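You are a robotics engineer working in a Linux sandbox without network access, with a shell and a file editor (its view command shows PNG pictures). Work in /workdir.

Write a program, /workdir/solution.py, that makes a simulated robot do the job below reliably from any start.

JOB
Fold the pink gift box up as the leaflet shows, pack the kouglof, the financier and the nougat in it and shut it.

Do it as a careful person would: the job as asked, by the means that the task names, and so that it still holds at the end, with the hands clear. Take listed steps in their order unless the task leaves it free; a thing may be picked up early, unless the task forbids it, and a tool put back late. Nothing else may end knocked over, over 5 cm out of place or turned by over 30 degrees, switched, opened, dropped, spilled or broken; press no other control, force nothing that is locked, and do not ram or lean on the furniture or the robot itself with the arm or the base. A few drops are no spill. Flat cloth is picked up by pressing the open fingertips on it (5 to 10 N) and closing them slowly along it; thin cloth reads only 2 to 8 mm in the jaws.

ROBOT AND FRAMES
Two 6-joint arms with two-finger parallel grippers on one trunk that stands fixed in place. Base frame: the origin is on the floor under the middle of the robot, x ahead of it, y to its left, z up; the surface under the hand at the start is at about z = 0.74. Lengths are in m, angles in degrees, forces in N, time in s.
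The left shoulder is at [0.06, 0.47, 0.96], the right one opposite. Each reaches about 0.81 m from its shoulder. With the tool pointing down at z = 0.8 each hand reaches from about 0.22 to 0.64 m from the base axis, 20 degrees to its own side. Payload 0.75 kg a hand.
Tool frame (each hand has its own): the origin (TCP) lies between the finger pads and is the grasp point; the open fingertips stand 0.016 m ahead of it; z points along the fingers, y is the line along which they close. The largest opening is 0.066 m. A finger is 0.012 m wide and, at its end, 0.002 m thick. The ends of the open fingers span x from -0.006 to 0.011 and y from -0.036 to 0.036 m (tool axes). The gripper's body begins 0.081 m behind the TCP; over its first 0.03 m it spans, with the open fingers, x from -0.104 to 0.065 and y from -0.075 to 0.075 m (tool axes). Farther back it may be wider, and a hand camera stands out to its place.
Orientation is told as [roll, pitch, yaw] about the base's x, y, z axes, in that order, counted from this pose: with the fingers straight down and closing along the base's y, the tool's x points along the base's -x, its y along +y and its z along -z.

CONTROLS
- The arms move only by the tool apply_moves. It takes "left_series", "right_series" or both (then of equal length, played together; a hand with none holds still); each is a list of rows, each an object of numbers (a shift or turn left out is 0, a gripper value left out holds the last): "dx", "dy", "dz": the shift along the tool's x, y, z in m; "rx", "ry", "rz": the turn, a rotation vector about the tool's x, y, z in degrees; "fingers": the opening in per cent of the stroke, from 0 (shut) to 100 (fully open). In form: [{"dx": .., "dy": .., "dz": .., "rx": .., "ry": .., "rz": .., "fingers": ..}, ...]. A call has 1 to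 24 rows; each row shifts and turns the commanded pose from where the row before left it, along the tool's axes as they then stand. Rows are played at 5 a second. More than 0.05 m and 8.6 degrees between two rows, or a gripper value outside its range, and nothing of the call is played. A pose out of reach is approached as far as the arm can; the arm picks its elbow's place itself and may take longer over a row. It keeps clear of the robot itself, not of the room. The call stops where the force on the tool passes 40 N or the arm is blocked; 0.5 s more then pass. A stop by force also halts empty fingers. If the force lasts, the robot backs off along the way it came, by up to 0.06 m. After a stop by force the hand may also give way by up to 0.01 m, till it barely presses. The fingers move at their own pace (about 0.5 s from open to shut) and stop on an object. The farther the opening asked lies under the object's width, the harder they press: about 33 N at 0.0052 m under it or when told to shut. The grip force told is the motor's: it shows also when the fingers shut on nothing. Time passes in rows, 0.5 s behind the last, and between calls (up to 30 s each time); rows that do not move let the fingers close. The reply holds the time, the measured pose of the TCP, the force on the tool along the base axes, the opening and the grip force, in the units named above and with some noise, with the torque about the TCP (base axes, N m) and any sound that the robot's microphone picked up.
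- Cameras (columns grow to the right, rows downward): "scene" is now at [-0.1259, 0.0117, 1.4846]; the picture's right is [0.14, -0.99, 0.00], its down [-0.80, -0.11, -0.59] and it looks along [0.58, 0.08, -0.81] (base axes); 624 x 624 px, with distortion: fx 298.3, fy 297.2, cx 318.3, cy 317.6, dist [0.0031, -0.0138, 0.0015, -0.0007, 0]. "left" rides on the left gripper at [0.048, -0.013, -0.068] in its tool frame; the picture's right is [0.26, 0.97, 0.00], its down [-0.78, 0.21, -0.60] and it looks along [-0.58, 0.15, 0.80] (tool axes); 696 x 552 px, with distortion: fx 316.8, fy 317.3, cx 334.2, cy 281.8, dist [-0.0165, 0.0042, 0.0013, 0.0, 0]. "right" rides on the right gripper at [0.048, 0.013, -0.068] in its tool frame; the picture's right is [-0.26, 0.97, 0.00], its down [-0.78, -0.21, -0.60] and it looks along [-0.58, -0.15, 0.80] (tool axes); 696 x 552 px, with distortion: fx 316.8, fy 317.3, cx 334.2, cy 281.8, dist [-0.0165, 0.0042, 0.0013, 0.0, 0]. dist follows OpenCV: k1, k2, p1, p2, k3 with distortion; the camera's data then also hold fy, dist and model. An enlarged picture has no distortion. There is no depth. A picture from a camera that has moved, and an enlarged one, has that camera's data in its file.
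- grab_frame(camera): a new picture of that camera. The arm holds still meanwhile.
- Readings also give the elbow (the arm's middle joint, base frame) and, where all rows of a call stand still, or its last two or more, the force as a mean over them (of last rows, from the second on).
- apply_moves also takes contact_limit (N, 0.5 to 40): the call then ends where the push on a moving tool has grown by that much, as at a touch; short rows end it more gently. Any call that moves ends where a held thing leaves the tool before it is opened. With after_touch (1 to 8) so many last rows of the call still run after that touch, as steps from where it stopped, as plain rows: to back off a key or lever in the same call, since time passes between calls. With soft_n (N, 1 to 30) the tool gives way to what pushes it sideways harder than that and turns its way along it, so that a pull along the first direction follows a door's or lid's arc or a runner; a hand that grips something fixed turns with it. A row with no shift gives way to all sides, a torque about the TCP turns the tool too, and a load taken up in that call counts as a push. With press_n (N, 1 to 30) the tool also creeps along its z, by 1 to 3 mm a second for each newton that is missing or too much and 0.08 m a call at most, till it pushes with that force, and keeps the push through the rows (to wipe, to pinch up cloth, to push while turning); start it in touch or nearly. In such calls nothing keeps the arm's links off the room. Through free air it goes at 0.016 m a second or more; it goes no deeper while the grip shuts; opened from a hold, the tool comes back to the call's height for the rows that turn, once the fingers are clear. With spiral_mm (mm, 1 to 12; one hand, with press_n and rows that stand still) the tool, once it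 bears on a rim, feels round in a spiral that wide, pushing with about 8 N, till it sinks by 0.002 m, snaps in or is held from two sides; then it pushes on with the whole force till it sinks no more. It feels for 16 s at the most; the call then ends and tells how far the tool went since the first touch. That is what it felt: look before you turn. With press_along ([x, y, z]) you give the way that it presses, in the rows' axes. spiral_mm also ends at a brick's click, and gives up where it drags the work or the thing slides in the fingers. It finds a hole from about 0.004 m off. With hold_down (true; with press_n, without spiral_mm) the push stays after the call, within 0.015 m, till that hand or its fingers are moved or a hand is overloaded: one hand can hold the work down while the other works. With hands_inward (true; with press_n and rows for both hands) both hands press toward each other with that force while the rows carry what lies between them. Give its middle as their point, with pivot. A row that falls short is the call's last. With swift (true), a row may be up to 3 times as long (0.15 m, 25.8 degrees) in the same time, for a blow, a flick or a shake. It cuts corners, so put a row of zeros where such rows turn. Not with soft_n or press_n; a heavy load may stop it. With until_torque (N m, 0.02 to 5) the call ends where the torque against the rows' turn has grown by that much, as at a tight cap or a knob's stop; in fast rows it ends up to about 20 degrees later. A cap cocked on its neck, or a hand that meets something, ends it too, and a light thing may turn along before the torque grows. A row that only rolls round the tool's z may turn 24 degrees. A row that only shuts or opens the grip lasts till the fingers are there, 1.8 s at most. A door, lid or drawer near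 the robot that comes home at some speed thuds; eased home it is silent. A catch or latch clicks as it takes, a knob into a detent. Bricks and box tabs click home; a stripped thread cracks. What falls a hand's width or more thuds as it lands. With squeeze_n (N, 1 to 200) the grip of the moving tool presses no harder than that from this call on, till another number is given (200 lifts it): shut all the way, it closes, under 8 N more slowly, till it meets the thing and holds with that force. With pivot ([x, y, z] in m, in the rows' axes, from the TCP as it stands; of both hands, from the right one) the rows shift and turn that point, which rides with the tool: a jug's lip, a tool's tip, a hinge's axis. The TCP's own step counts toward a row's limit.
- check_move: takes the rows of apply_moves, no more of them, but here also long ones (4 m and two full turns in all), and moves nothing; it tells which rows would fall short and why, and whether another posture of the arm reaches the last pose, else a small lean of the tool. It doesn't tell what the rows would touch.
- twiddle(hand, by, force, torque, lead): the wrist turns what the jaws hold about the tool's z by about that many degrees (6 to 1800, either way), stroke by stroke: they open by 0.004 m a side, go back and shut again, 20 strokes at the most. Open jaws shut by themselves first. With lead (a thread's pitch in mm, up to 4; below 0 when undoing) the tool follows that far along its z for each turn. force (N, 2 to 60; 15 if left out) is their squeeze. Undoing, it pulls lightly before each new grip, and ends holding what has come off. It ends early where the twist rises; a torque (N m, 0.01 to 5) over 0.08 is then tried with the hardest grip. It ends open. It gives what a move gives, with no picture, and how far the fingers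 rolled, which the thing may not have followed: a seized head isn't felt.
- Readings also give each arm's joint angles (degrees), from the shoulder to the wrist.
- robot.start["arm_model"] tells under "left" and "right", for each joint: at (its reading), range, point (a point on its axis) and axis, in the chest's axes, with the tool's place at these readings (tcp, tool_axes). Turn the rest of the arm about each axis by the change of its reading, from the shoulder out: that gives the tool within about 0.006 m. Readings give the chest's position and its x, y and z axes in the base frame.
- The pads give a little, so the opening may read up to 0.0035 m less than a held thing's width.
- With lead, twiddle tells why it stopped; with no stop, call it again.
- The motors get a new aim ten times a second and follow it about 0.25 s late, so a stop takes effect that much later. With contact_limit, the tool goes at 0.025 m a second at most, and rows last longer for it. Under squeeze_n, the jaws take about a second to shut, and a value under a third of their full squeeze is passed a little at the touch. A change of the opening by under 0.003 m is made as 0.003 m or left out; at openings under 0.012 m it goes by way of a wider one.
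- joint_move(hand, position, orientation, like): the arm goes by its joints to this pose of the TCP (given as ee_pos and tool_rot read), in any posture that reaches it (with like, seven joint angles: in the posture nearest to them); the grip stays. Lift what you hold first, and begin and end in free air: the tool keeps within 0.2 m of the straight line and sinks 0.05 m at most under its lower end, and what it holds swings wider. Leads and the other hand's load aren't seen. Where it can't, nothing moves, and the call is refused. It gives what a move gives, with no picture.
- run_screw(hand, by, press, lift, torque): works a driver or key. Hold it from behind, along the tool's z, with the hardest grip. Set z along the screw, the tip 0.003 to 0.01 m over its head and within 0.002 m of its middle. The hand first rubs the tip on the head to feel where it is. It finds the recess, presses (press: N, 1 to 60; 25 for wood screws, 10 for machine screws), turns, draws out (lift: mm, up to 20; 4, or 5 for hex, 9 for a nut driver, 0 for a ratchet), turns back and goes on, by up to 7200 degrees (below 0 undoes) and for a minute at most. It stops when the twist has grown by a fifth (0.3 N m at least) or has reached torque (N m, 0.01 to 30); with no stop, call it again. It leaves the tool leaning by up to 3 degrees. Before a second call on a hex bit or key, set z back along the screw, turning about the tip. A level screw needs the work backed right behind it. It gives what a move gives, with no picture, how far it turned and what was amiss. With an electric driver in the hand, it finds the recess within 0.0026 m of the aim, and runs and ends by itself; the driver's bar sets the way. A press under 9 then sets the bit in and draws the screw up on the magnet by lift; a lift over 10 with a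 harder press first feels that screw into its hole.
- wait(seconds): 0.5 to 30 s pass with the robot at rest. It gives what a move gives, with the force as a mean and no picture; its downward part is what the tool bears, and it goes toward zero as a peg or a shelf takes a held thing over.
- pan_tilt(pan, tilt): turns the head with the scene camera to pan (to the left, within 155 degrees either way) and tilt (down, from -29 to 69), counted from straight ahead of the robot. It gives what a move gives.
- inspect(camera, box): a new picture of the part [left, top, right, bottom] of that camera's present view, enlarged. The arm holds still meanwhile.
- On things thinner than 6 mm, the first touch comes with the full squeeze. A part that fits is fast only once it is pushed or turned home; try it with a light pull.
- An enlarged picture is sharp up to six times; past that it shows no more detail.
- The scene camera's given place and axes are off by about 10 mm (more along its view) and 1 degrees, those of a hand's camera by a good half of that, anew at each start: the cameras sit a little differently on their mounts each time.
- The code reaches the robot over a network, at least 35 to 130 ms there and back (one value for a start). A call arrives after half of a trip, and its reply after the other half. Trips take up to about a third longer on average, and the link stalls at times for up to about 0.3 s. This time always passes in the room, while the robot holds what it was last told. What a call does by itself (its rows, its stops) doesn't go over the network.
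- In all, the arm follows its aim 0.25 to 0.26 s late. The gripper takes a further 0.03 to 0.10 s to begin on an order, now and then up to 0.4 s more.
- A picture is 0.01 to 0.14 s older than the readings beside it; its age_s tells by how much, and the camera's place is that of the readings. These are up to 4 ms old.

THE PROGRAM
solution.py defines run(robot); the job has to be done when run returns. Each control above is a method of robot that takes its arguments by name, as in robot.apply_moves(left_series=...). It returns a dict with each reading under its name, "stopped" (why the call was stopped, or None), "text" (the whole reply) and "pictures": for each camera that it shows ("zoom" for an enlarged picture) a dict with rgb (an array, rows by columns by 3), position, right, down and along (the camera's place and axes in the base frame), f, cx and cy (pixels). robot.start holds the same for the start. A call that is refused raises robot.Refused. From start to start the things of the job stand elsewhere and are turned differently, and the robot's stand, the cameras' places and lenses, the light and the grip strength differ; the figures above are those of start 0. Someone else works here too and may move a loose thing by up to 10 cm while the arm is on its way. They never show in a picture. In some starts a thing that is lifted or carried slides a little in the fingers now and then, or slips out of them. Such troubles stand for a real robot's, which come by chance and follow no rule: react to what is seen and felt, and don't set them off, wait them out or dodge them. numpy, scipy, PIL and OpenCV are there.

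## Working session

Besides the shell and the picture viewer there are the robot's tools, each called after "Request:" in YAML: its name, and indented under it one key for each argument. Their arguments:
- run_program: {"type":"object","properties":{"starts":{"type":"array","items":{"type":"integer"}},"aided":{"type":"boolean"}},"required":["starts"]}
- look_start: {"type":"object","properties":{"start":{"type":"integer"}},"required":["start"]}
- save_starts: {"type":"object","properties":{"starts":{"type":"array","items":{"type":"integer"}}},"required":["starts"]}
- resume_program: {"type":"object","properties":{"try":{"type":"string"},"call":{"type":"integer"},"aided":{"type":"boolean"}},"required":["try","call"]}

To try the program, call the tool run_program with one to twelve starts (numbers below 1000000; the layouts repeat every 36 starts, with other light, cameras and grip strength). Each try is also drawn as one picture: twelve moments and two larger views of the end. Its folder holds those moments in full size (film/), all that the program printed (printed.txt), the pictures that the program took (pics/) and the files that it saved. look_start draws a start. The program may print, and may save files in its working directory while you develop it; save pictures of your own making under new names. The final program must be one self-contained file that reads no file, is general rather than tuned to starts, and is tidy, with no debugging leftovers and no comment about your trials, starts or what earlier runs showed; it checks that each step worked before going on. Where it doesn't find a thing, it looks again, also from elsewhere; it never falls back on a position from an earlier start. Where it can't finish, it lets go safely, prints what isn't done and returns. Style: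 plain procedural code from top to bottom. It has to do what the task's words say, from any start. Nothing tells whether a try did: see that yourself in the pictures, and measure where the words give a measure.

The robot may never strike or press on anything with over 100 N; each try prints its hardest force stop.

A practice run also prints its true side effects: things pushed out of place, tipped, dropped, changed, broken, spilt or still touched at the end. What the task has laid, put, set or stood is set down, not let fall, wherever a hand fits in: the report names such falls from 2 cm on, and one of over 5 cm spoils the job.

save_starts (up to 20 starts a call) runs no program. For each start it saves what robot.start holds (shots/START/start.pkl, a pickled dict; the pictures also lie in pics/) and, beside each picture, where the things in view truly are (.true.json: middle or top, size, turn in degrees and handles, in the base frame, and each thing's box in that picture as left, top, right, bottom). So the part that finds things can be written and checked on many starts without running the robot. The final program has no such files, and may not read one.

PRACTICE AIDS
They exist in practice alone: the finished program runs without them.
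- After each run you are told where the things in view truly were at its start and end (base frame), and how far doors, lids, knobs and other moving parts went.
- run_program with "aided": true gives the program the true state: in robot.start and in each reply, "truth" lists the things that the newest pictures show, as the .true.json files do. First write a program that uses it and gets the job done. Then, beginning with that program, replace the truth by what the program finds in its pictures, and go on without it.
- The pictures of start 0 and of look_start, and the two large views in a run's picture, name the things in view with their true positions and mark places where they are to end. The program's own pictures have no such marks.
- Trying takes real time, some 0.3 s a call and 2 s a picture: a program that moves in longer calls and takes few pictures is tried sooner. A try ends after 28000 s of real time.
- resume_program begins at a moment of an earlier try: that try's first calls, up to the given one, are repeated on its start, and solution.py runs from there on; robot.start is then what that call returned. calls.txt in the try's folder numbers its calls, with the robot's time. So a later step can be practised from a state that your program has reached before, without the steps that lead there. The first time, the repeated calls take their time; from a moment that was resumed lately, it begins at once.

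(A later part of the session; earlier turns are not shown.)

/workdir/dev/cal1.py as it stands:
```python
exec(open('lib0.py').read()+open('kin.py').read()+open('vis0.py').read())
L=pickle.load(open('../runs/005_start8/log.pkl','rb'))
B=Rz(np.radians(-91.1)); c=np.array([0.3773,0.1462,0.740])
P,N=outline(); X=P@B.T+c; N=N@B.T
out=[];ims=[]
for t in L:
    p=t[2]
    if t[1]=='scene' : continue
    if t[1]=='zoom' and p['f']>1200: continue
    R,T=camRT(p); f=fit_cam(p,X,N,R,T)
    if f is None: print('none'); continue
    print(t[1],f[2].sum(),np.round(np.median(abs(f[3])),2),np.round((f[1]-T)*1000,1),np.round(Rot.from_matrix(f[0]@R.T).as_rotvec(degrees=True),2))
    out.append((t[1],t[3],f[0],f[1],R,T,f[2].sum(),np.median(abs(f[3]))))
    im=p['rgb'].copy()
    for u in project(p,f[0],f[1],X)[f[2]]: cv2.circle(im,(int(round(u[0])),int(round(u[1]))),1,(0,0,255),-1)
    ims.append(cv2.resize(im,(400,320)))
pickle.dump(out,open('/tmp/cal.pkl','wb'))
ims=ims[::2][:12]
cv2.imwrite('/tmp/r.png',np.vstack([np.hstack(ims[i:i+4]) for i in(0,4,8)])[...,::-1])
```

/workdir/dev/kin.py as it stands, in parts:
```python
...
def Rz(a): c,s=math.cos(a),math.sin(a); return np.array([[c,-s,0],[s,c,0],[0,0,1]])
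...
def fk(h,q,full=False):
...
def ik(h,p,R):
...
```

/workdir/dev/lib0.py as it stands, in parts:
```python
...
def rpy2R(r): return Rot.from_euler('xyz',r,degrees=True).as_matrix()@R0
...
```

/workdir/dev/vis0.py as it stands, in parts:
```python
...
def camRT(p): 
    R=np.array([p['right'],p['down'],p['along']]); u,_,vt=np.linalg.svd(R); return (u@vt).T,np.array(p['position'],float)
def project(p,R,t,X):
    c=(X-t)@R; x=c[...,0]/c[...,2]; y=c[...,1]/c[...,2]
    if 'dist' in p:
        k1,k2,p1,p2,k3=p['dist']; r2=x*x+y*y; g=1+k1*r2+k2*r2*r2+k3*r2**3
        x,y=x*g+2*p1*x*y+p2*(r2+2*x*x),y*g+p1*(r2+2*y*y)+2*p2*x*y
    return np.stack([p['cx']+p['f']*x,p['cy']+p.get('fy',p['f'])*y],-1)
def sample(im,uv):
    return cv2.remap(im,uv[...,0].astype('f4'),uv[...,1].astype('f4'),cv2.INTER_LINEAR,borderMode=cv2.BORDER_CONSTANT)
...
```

```bash
cd /workdir/dev; cat > id3.py <<'E'
exec(open('lib0.py').read()+open('kin.py').read()+open('vis0.py').read())
np.set_printoptions(linewidth=200,suppress=True,precision=2)
from scipy.optimize import least_squares
import sys
D=pickle.load(open(sys.argv[1],'rb'))
for h in('left','right'):
    d=[x for x in D if x[0]==h and x[6]>45 and x[7]<0.6]
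    if not d: continue
    items=[]
    for x in d:
        r=x[1]; p=np.array(r[h+'_ee_pos']); R=rpy2R(r[h+'_tool_rot']); q=ik(h,p,R)
        items.append((q,R.T@x[4],R.T@(x[5]-p),x[2],x[3]))
    def grav(q):
        p,R,P,A=fk(h,q,True); pts=[((P[1]+P[2])/2,0.8,1),((P[2]+P[3])/2,0.7,2),(P[3]+R[:,2]*0.08,0.9,5)]
        return np.array([sum(m*A[j]@np.cross(c-P[j],[0,0,-9.8]) for c,m,k in pts if k>=j) for j in range(6)])
    def res(x,mode):
        o=[]
        for q,Rc,tc,Rt,tt in items:
            dq=x[:6].copy()
            if mode>=1: dq=dq+x[15:21]*grav(q)
            p,R=fk(h,q+dq)
            Rm=R@Rc@Rot.from_rotvec(x[6:9],degrees=True).as_matrix(); tm=p+R@(tc+x[9:12]/1000)
            Bz=Rz(np.radians(x[14])); c=np.array([.326,.11,.74]); tt=Bz@(tt-c)+c+[x[12]/1000,x[13]/1000,0]; Rt=Bz@Rt
            o+=[*((tm-tt)*1000),*(Rot.from_matrix(Rm@Rt.T).as_rotvec(degrees=True)*3)]
        return np.r_[o,x[:6]/5,x[6:9]/0.7,x[9:12]/4,x[12:14]/0.5,x[14]/0.3,x[15:]/2]
    for mode in(0,1):
        o=least_squares(res,np.zeros(21),args=(mode,),loss='soft_l1')
        r=res(o.x,mode)[:len(items)*6].reshape(-1,6)
        print(h,mode,'dq',o.x[:6],'cam',o.x[6:12],'box',o.x[12:15],'sag',o.x[15:],'\n rms',np.sqrt((r**2).mean(0)))
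    for (q,*_),rr in zip(items,r):
        p,R=fk(h,q); p2,R2=fk(h,q+o.x[:6]+o.x[15:]*grav(q))
        print(np.round(q),rr,'tip err',(p2+R2[:,2]*.016-p-R[:,2]*.016)*1000,grav(q)[1:5])
E
python3 id3.py /tmp/cal2.pkl;  python3 cal1.py >/dev/null; python3 - <<'E'
import pickle
d=pickle.load(open('/tmp/cal.pkl','rb')); print(len(d))
E
```

```text
left 0 dq [ 1.32  1.04 -1.26 -4.03  1.62 -3.26] cam [-0.28 -0.24 -0.22 -0.39  4.82  9.05] box [-0.15  0.49 -0.47] sag [0. 0. 0. 0. 0. 0.] 
 rms [1.04 0.79 0.46 0.36 0.51 0.75]
left 1 dq [ 1.33  0.64  0.13 -4.03  1.77 -3.22] cam [-0.31 -0.25 -0.22 -0.64  4.77  9.77] box [-0.12  0.4  -0.44] sag [-0.    0.05 -0.45 -0.23  0.49  0.  ] 
 rms [0.96 0.7  0.42 0.44 0.58 0.75]
[50. 26. 89. -1. 66. 64.] [-0.53 -0.17  0.01  0.02 -0.27 -0.18] tip err [ 2.8   2.1  -1.04] [ 6.97  3.31  0.01 -0.01]
[ 33.  14. 105.  20.  66. -10.] [ 0.46  1.15 -0.25 -0.79  0.39 -1.15] tip err [-0.75  4.66 -3.74] [ 5.73  3.17 -0.19 -0.07]
[  54.   34.   72.   -9.   67. -129.] [-0.59 -0.79 -0.22  0.35 -0.22  0.08] tip err [2.25 0.35 0.16] [7.88 3.63 0.1  0.08]
[  65.   34.   82.  -31.   75. -130.] [ 2.45  1.17 -0.25 -0.26 -0.16  1.94] tip err [ 4.8  -3.72  5.87] [ 7.47  3.19  0.31 -0.16]
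[ 27.  16. 104.  36.  63. 113.] [ 1.35  1.09 -0.37 -0.87  1.51 -0.23] tip err [-5.33  2.66 -6.53] [ 5.99  3.2  -0.32 -0.09]
[ 55.  33.  68.  -5.  88. -47.] [ 0.14  0.64 -0.25 -0.48 -0.26 -0.31] tip err [3.56 2.04 0.47] [ 7.71  3.5   0.05 -0.11]
[ 54.  18. 104.  -1.  52. -12.] [-0.43  0.02 -0.04  0.09 -0.02 -0.27] tip err [ 2.32  1.06 -0.99] [6.1  3.2  0.01 0.07]
[ 46.  18. 103.   1.  60.  17.] [ 0.05  0.05  0.08 -0.11  0.16 -0.27] tip err [ 2.99  2.52 -0.7 ] [ 6.06  3.17 -0.01 -0.  ]
[ 61.  28.  88. -15.  62. -42.] [ 0.13 -0.83 -0.04  0.12 -0.24 -0.32] tip err [ 3.75 -0.92  1.61] [7.16 3.34 0.14 0.02]
[ 56.  32.  79.   2.  67. 149.] [-0.99  0.36  0.92 -0.56 -0.55  1.04] tip err [ 1.84  1.82 -2.1 ] [ 7.56  3.48 -0.02  0.03]
[ 62.  34.  72. -14.  83.  50.] [-1.13 -0.38 -0.4  -0.13 -0.99  0.38] tip err [4.25 0.09 2.69] [ 7.72  3.42  0.17 -0.12]
[ 56.   7. 125. -15.  37.  20.] [-0.11 -0.17  0.84  0.33 -0.02 -0.13] tip err [ 3.16 -0.87  0.65] [4.77 2.87 0.08 0.12]
right 0 dq [-1.17 -0.07  0.07  2.81  0.8  -1.15] cam [-0.3  -0.33 -0.13  4.23 -5.58  0.43] box [ 0.17  0.5  -0.01] sag [0. 0. 0. 0. 0. 0.] 
 rms [0.71 0.68 0.88 0.53 0.59 0.35]
right 1 dq [-1.17 -0.63 -0.59  2.81  0.76 -1.13] cam [-0.3  -0.33 -0.13  4.22 -5.65  0.39] box [ 0.14  0.41 -0.02] sag [ 0.    0.06  0.2  -0.02 -0.18  0.  ] 
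 rms [0.67 0.71 0.77 0.51 0.64 0.36]
[ 62.  48.  44. -10.  96.  34.] [ 0.37 -0.28  0.41  0.03  0.3  -0.17] tip err [-1.56 -3.69 -0.86] [ 8.73  3.57  0.12 -0.1 ]
[ 50.  39.  74.  19.  58. 115.] [-0.1   1.53 -0.58 -1.13 -0.19 -0.47] tip err [ 1.31 -1.98  3.04] [ 8.14  3.52 -0.18  0.1 ]
[  51.   44.   56.   10.   69. -141.] [-0.06  0.54 -0.64 -0.28  0.16  0.47] tip err [ 0.15 -2.91  1.55] [ 8.69  3.73 -0.12  0.12]
[60. 38. 59. -0. 85. -3.] [-0.44  0.18  0.9  -0.33 -0.08  0.04] tip err [-1.65 -2.84  0.76] [ 8.19  3.61  0.   -0.03]
[52. 33. 90. 44. 35. 83.] [-0.88  0.64 -0.25 -0.22 -1.09 -0.12] tip err [ 5.46 -2.15  4.17] [ 7.59  3.4  -0.23  0.13]
[ 49.  63.  28.  24.  99. 102.] [ 0.96  0.38 -0.21 -0.09  1.01 -0.69] tip err [ 0.71 -2.34  4.87] [ 9.32  3.56 -0.28 -0.11]
[67. 36. 72. -9. 66. 50.] [-0.58 -0.04  0.47  0.1  -0.28  0.43] tip err [-0.44 -4.45 -0.95] [7.99 3.56 0.1  0.07]
[ 80.  61.  32. -38.  91. -48.] [ 0.19  0.99  0.8  -0.5   0.31  0.31] tip err [ 1.99 -6.77 -6.26] [ 9.34  3.62  0.44 -0.05]
[ 62.  36.  67.  -7.  70. -47.] [-0.17 -0.13 -0.17  0.31 -0.1   0.22] tip err [-0.77 -4.1  -0.87] [8.11 3.67 0.07 0.09]
[ 55.  42.  61.   6.  71. 132.] [ 1.41 -1.23 -0.26  0.87  1.1  -0.34] tip err [-0.45 -2.76  1.29] [ 8.46  3.64 -0.07  0.06]
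[66. 47. 47. -6. 86. 89.] [ 0.93 -0.35  1.85  0.68  0.95 -0.35] tip err [-0.75 -3.85 -0.82] [ 8.79  3.66  0.08 -0.  ]
[ 70.  54.  30.  -7. 101.  54.] [-0.3  -0.27 -0.93  0.06 -0.54  0.18] tip err [-0.38 -3.68 -0.72] [ 9.04  3.6   0.08 -0.06]
29
```

```bash
cd /workdir/dev; cat > id4.py <<'E'
exec(open('lib0.py').read()+open('kin.py').read()+open('vis0.py').read())
np.set_printoptions(linewidth=200,suppress=True,precision=2)
R_=pickle.load(open('../runs/018_start2/recs.pkl','rb'))
DQ={'left':[1.32,1.04,-1.26,-4.03,1.62,-3.26],'right':[-1.17,-0.07,0.07,2.81,0.8,-1.15]}
for h,tag,c,r in R_:
    if tag=='free': continue
    qm=ik(h,np.array(r[h+'_ee_pos']),rpy2R(r[h+'_tool_rot']))
    o=[]
    for q in(qm,qm+DQ[h]):
        p,R=fk(h,q); t=[p+R@np.array([x,y,0.016]) for x in(-.003,.008) for y in(-.002,.002)]; o.append(min(t,key=lambda a:a[2])*1000)
    print(h,tag,*o,r[h+'_ft_force'],r[h+'_finger_gap'])
E
python3 id4.py; python3 - <<'E'
import pickle,glob,json,numpy as np
for s in range(20):
    d=pickle.load(open(f'/workdir/shots/{s}/start.pkl','rb'))
    t=json.load(open(glob.glob(f'/workdir/shots/{s}/pics/*scene.true.json')[0]))['things']
    g={x['name']:x for x in t}
    b=g.get('pink gift box',{}); k=g.get('gold cake dish',{})
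    print(s,b.get('centre'),b.get('yaw'),b.get('size'),'dish',k.get('centre',[0])[:2],k.get('yaw'),d['chest position'][2], np.round(d['left_ee_pos'],2))
E
```

```text
left touch [320.22 154.81 745.88] [317.2  153.87 741.53] [-0.2, 0.3, 1.8] 0.0
left press [320.55 154.49 745.97] [317.49 153.51 741.61] [0.4, -1.3, 1.1] 0.0
left press [320.3  154.55 745.69] [317.16 153.59 741.31] [0.2, 1.0, 4.3] 0.0
left press [320.34 154.07 745.81] [317.24 153.19 741.43] [-4.5, 6.7, 14.2] 0.0
left press [320.86 153.7  745.81] [317.63 152.74 741.38] [-1.6, 1.5, 13.6] 0.0
left press [320.84 153.73 745.82] [317.64 152.81 741.4 ] [-7.0, 5.6, 16.5] 0.0
left press [320.83 153.69 745.79] [317.61 152.68 741.37] [-1.8, 2.7, 12.9] 0.0
right touch [324.13  46.34 744.08] [329.05  41.01 743.69] [-0.4, -0.2, 1.3] 0.0
right press [324.79  47.31 744.28] [329.77  41.93 743.85] [-1.9, -2.6, 2.8] 0.0
right press [325.98  49.37 743.7 ] [331.12  43.93 743.25] [-2.3, -5.0, 8.5] 0.0
right press [326.34  50.7  743.45] [331.67  45.21 742.98] [-1.6, -2.4, 11.7] 0.0
right press [329.86  56.17 743.73] [335.11  50.66 743.26] [-2.2, -6.0, 11.7] 0.0
right press [330.02  56.35 743.74] [335.27  50.91 743.32] [-4.1, -3.0, 8.4] 0.0
right press [329.31  56.14 743.98] [334.82  50.51 743.42] [3.9, 5.7, 7.5] 0.0
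0 [0.347, 0.216, 0.741] -121.0 [0.216, 0.103, 0.003] dish [0.365, -0.113] 116.0 0.9601 [0.36 0.21 0.96]
1 [0.319, 0.148, 0.741] -77.0 [0.216, 0.103, 0.003] dish [0.41, -0.235] 110.0 0.96 [0.34 0.1  1.03]
2 [0.326, 0.11, 0.741] -89.0 [0.216, 0.103, 0.003] dish [0] None 0.9599 [0.27 0.09 1.07]
3 [0.305, 0.18, 0.741] -99.0 [0.216, 0.103, 0.003] dish [0.462, -0.085] -81.0 0.9601 [0.37 0.2  1.02]
4 [0.347, 0.188, 0.741] -55.0 [0.216, 0.103, 0.003] dish [0.404, -0.231] -92.0 0.9601 [0.34 0.1  1.  ]
5 [0.388, 0.157, 0.741] -80.0 [0.216, 0.103, 0.003] dish [0.554, -0.155] 98.0 0.9597 [0.27 0.12 1.07]
6 [0.376, 0.142, 0.741] -71.0 [0.216, 0.103, 0.003] dish [0.412, -0.244] 97.0 0.9602 [0.28 0.05 1.04]
7 [0.244, 0.147, 0.741] -112.0 [0.216, 0.103, 0.003] dish [0.36, -0.209] 107.0 0.96 [0.33 0.12 1.04]
8 [0.377, 0.146, 0.741] -91.0 [0.216, 0.103, 0.003] dish [0] None 0.9601 [0.32 0.14 1.  ]
9 [0.247, 0.174, 0.741] -94.0 [0.216, 0.103, 0.003] dish [0.463, -0.121] -92.0 0.9599 [0.44 0.29 1.  ]
10 [0.218, 0.032, 0.741] -80.0 [0.216, 0.103, 0.003] dish [0.42, -0.259] 64.0 0.9601 [ 0.29 -0.01  0.98]
11 [0.318, 0.246, 0.741] -98.0 [0.216, 0.103, 0.003] dish [0.548, -0.138] 14.0 0.9599 [0.31 0.18 1.07]
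12 [0.285, 0.036, 0.741] -77.0 [0.216, 0.103, 0.003] dish [0.515, -0.241] 7.0 0.96 [0.29 0.04 1.04]
13 [0.455, 0.234, 0.741] -52.0 [0.216, 0.103, 0.003] dish [0.502, -0.099] 65.0 0.9601 [0.35 0.23 1.05]
14 [0.346, 0.164, 0.741] -97.0 [0.216, 0.103, 0.003] dish [0] None 0.96 [0.36 0.21 0.97]
15 [0.313, 0.247, 0.741] -62.0 [0.216, 0.103, 0.003] dish [0.439, -0.088] -84.0 0.9599 [0.38 0.25 1.02]
16 [0.381, 0.31, 0.741] -92.0 [0.216, 0.103, 0.003] dish [0.396, -0.099] 70.0 0.96 [0.32 0.31 1.03]
17 [0.264, 0.135, 0.741] -117.0 [0.216, 0.103, 0.003] dish [0.349, -0.213] 116.0 0.96 [0.28 0.07 1.06]
18 [0.353, 0.27, 0.741] -114.0 [0.216, 0.103, 0.003] dish [0.412, -0.077] -97.0 0.96 [0.35 0.29 1.07]
19 [0.295, 0.251, 0.741] -100.0 [0.216, 0.103, 0.003] dish [0.398, -0.114] 53.0 0.9601 [0.42 0.34 1.07]
```

View /workdir/runs/018_start2/pics/046_left.png

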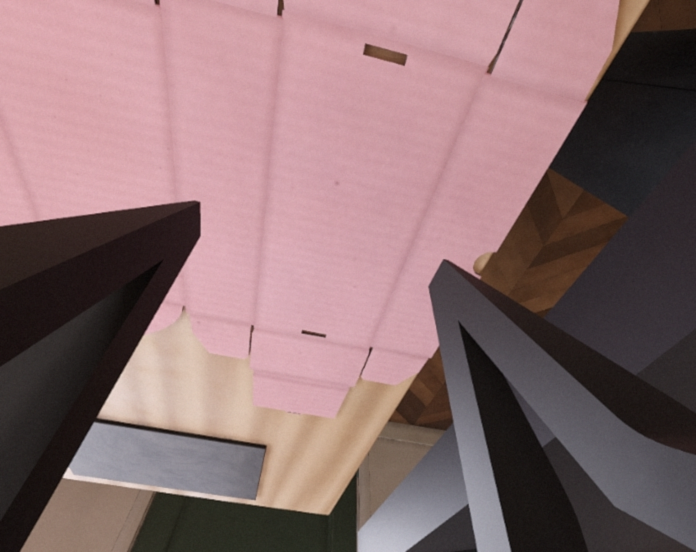

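```bash
cd /workdir/dev; cat > col.py <<'E'
exec(open('lib0.py').read()+open('kin.py').read()+open('vis0.py').read())
import glob,json
np.set_printoptions(linewidth=200,suppress=True,precision=3)
ims=[]
for s in range(20):
    d=pickle.load(open(f'/workdir/shots/{s}/start.pkl','rb'))
    t=json.load(open(glob.glob(f'/workdir/shots/{s}/pics/*scene.true.json')[0]))['things']
    b={x['name']:x for x in t}['pink gift box']; B=Rz(np.radians(b['yaw'])); c=np.array(b['centre'])
    o=[]
    for cam in('scene','left'):
        p=d['pictures'][cam]; R,T=camRT(p)
        g=np.array([[u,v,0] for u in range(-80,81,10) for v in range(-20,180,10)])/1000
        w=np.array([[sg*u,v,0] for sg in(1,-1) for u in range(190,240,10) for v in range(100,240,10)])/1000
        for X in(g,w):
            C=sample(p['rgb'].astype('f4'),project(p,R,T,X@B.T+c)[None])[0]; C=C[C.mean(1)>70]
            m=np.median(C,0) if len(C) else np.ones(3); o+=[m.astype(int),np.log([m[2]/m[1],m[0]/m[1]])]
    print(s,*o)
    p=d['pictures']['scene']; R,T=camRT(p)
    xx,yy=np.meshgrid(np.arange(.85,.05,-.004),np.arange(.7,-.55,-.004),indexing='ij')
    ims.append(sample(p['rgb'],project(p,R,T,np.stack([xx,yy,xx*0+.743],-1))))
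cv2.imwrite('/tmp/r.png',np.vstack([np.hstack(ims[i:i+5]) for i in(0,5,10,15)])[...,::-1])
E
python3 col.py
```

```text
0 [245 209 207] [-0.007  0.16 ] [233 206 165] [-0.221  0.122] [238 206 209] [0.015 0.143] [220 202 169] [-0.173  0.089]
1 [216 173 175] [0.016 0.225] [203 173 145] [-0.179  0.158] [220 181 189] [0.046 0.196] [197 168 137] [-0.204  0.161]
2 [207 168 171] [0.022 0.212] [193 166 141] [-0.162  0.15 ] [204 159 166] [0.046 0.251] [141 137 143] [0.043 0.026]
3 [192 157 155] [-0.012  0.202] [181 157 125] [-0.231  0.137] [243 194 193] [-0.009  0.223] [226 193 110] [-0.564  0.159]
4 [213 189 193] [0.021 0.121] [193 178 152] [-0.159  0.08 ] [253 208 206] [-0.01   0.197] [234 202 165] [-0.199  0.151]
5 [244 207 214] [0.03  0.162] [230 207 175] [-0.17   0.103] [220 176 163] [-0.074  0.223] [208 174 128] [-0.306  0.177]
6 [221 179 176] [-0.015  0.215] [199 165 125] [-0.278  0.183] [231 186 188] [0.013 0.215] [213 182 143] [-0.244  0.154]
7 [244 205 210] [0.025 0.175] [233 204 173] [-0.163  0.131] [197 171 178] [0.036 0.142] [190 174 153] [-0.132  0.084]
8 [249 210 216] [0.025 0.171] [237 210 186] [-0.12   0.119] [219 172 177] [0.027 0.241] [144 140 149] [0.063 0.027]
9 [228 193 195] [0.013 0.167] [214 191 162] [-0.168  0.113] [246 206 208] [0.009 0.175] [241 217 180] [-0.184  0.106]
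10 [210 170 169] [-0.006  0.214] [201 173 144] [-0.186  0.146] [250 197 206] [0.047 0.239] [233 198 168] [-0.161  0.167]
11 [227 185 191] [0.034 0.206] [213 187 158] [-0.167  0.131] [202 162 166] [0.029 0.221] [159 131 112] [-0.156  0.195]
12 [217 182 190] [0.04  0.174] [205 182 153] [-0.169  0.12 ] [224 183 193] [0.049 0.2  ] [207 184 174] [-0.058  0.115]
13 [229 200 204] [0.019 0.132] [213 195 167] [-0.153  0.086] [206 165 161] [-0.022  0.221] [190 159 124] [-0.247  0.175]
14 [254 222 220] [-0.006  0.138] [254 219 184] [-0.171  0.147] [174 143 150] [0.048 0.192] [162 142 127] [-0.113  0.129]
15 [227 189 198] [0.041 0.18 ] [198 169 136] [-0.213  0.162] [209 172 178] [0.032 0.192] [181 156 128] [-0.197  0.152]
16 [254 246 254] [0.032 0.032] [254 241 223] [-0.074  0.055] [195 180 191] [0.061 0.081] [184 181 173] [-0.047  0.016]
17 [246 205 211] [0.033 0.184] [225 195 153] [-0.241  0.139] [195 153 157] [0.024 0.24 ] [176 148 119] [-0.212  0.177]
18 [253 206 213] [0.033 0.201] [231 200 164] [-0.198  0.145] [202 161 163] [0.015 0.23 ] [183 153 118] [-0.263  0.18 ]
19 [249 203 205] [0.013 0.207] [238 207 179] [-0.146  0.139] [252 211 214] [0.014 0.181] [236 207 171] [-0.188  0.134]
```

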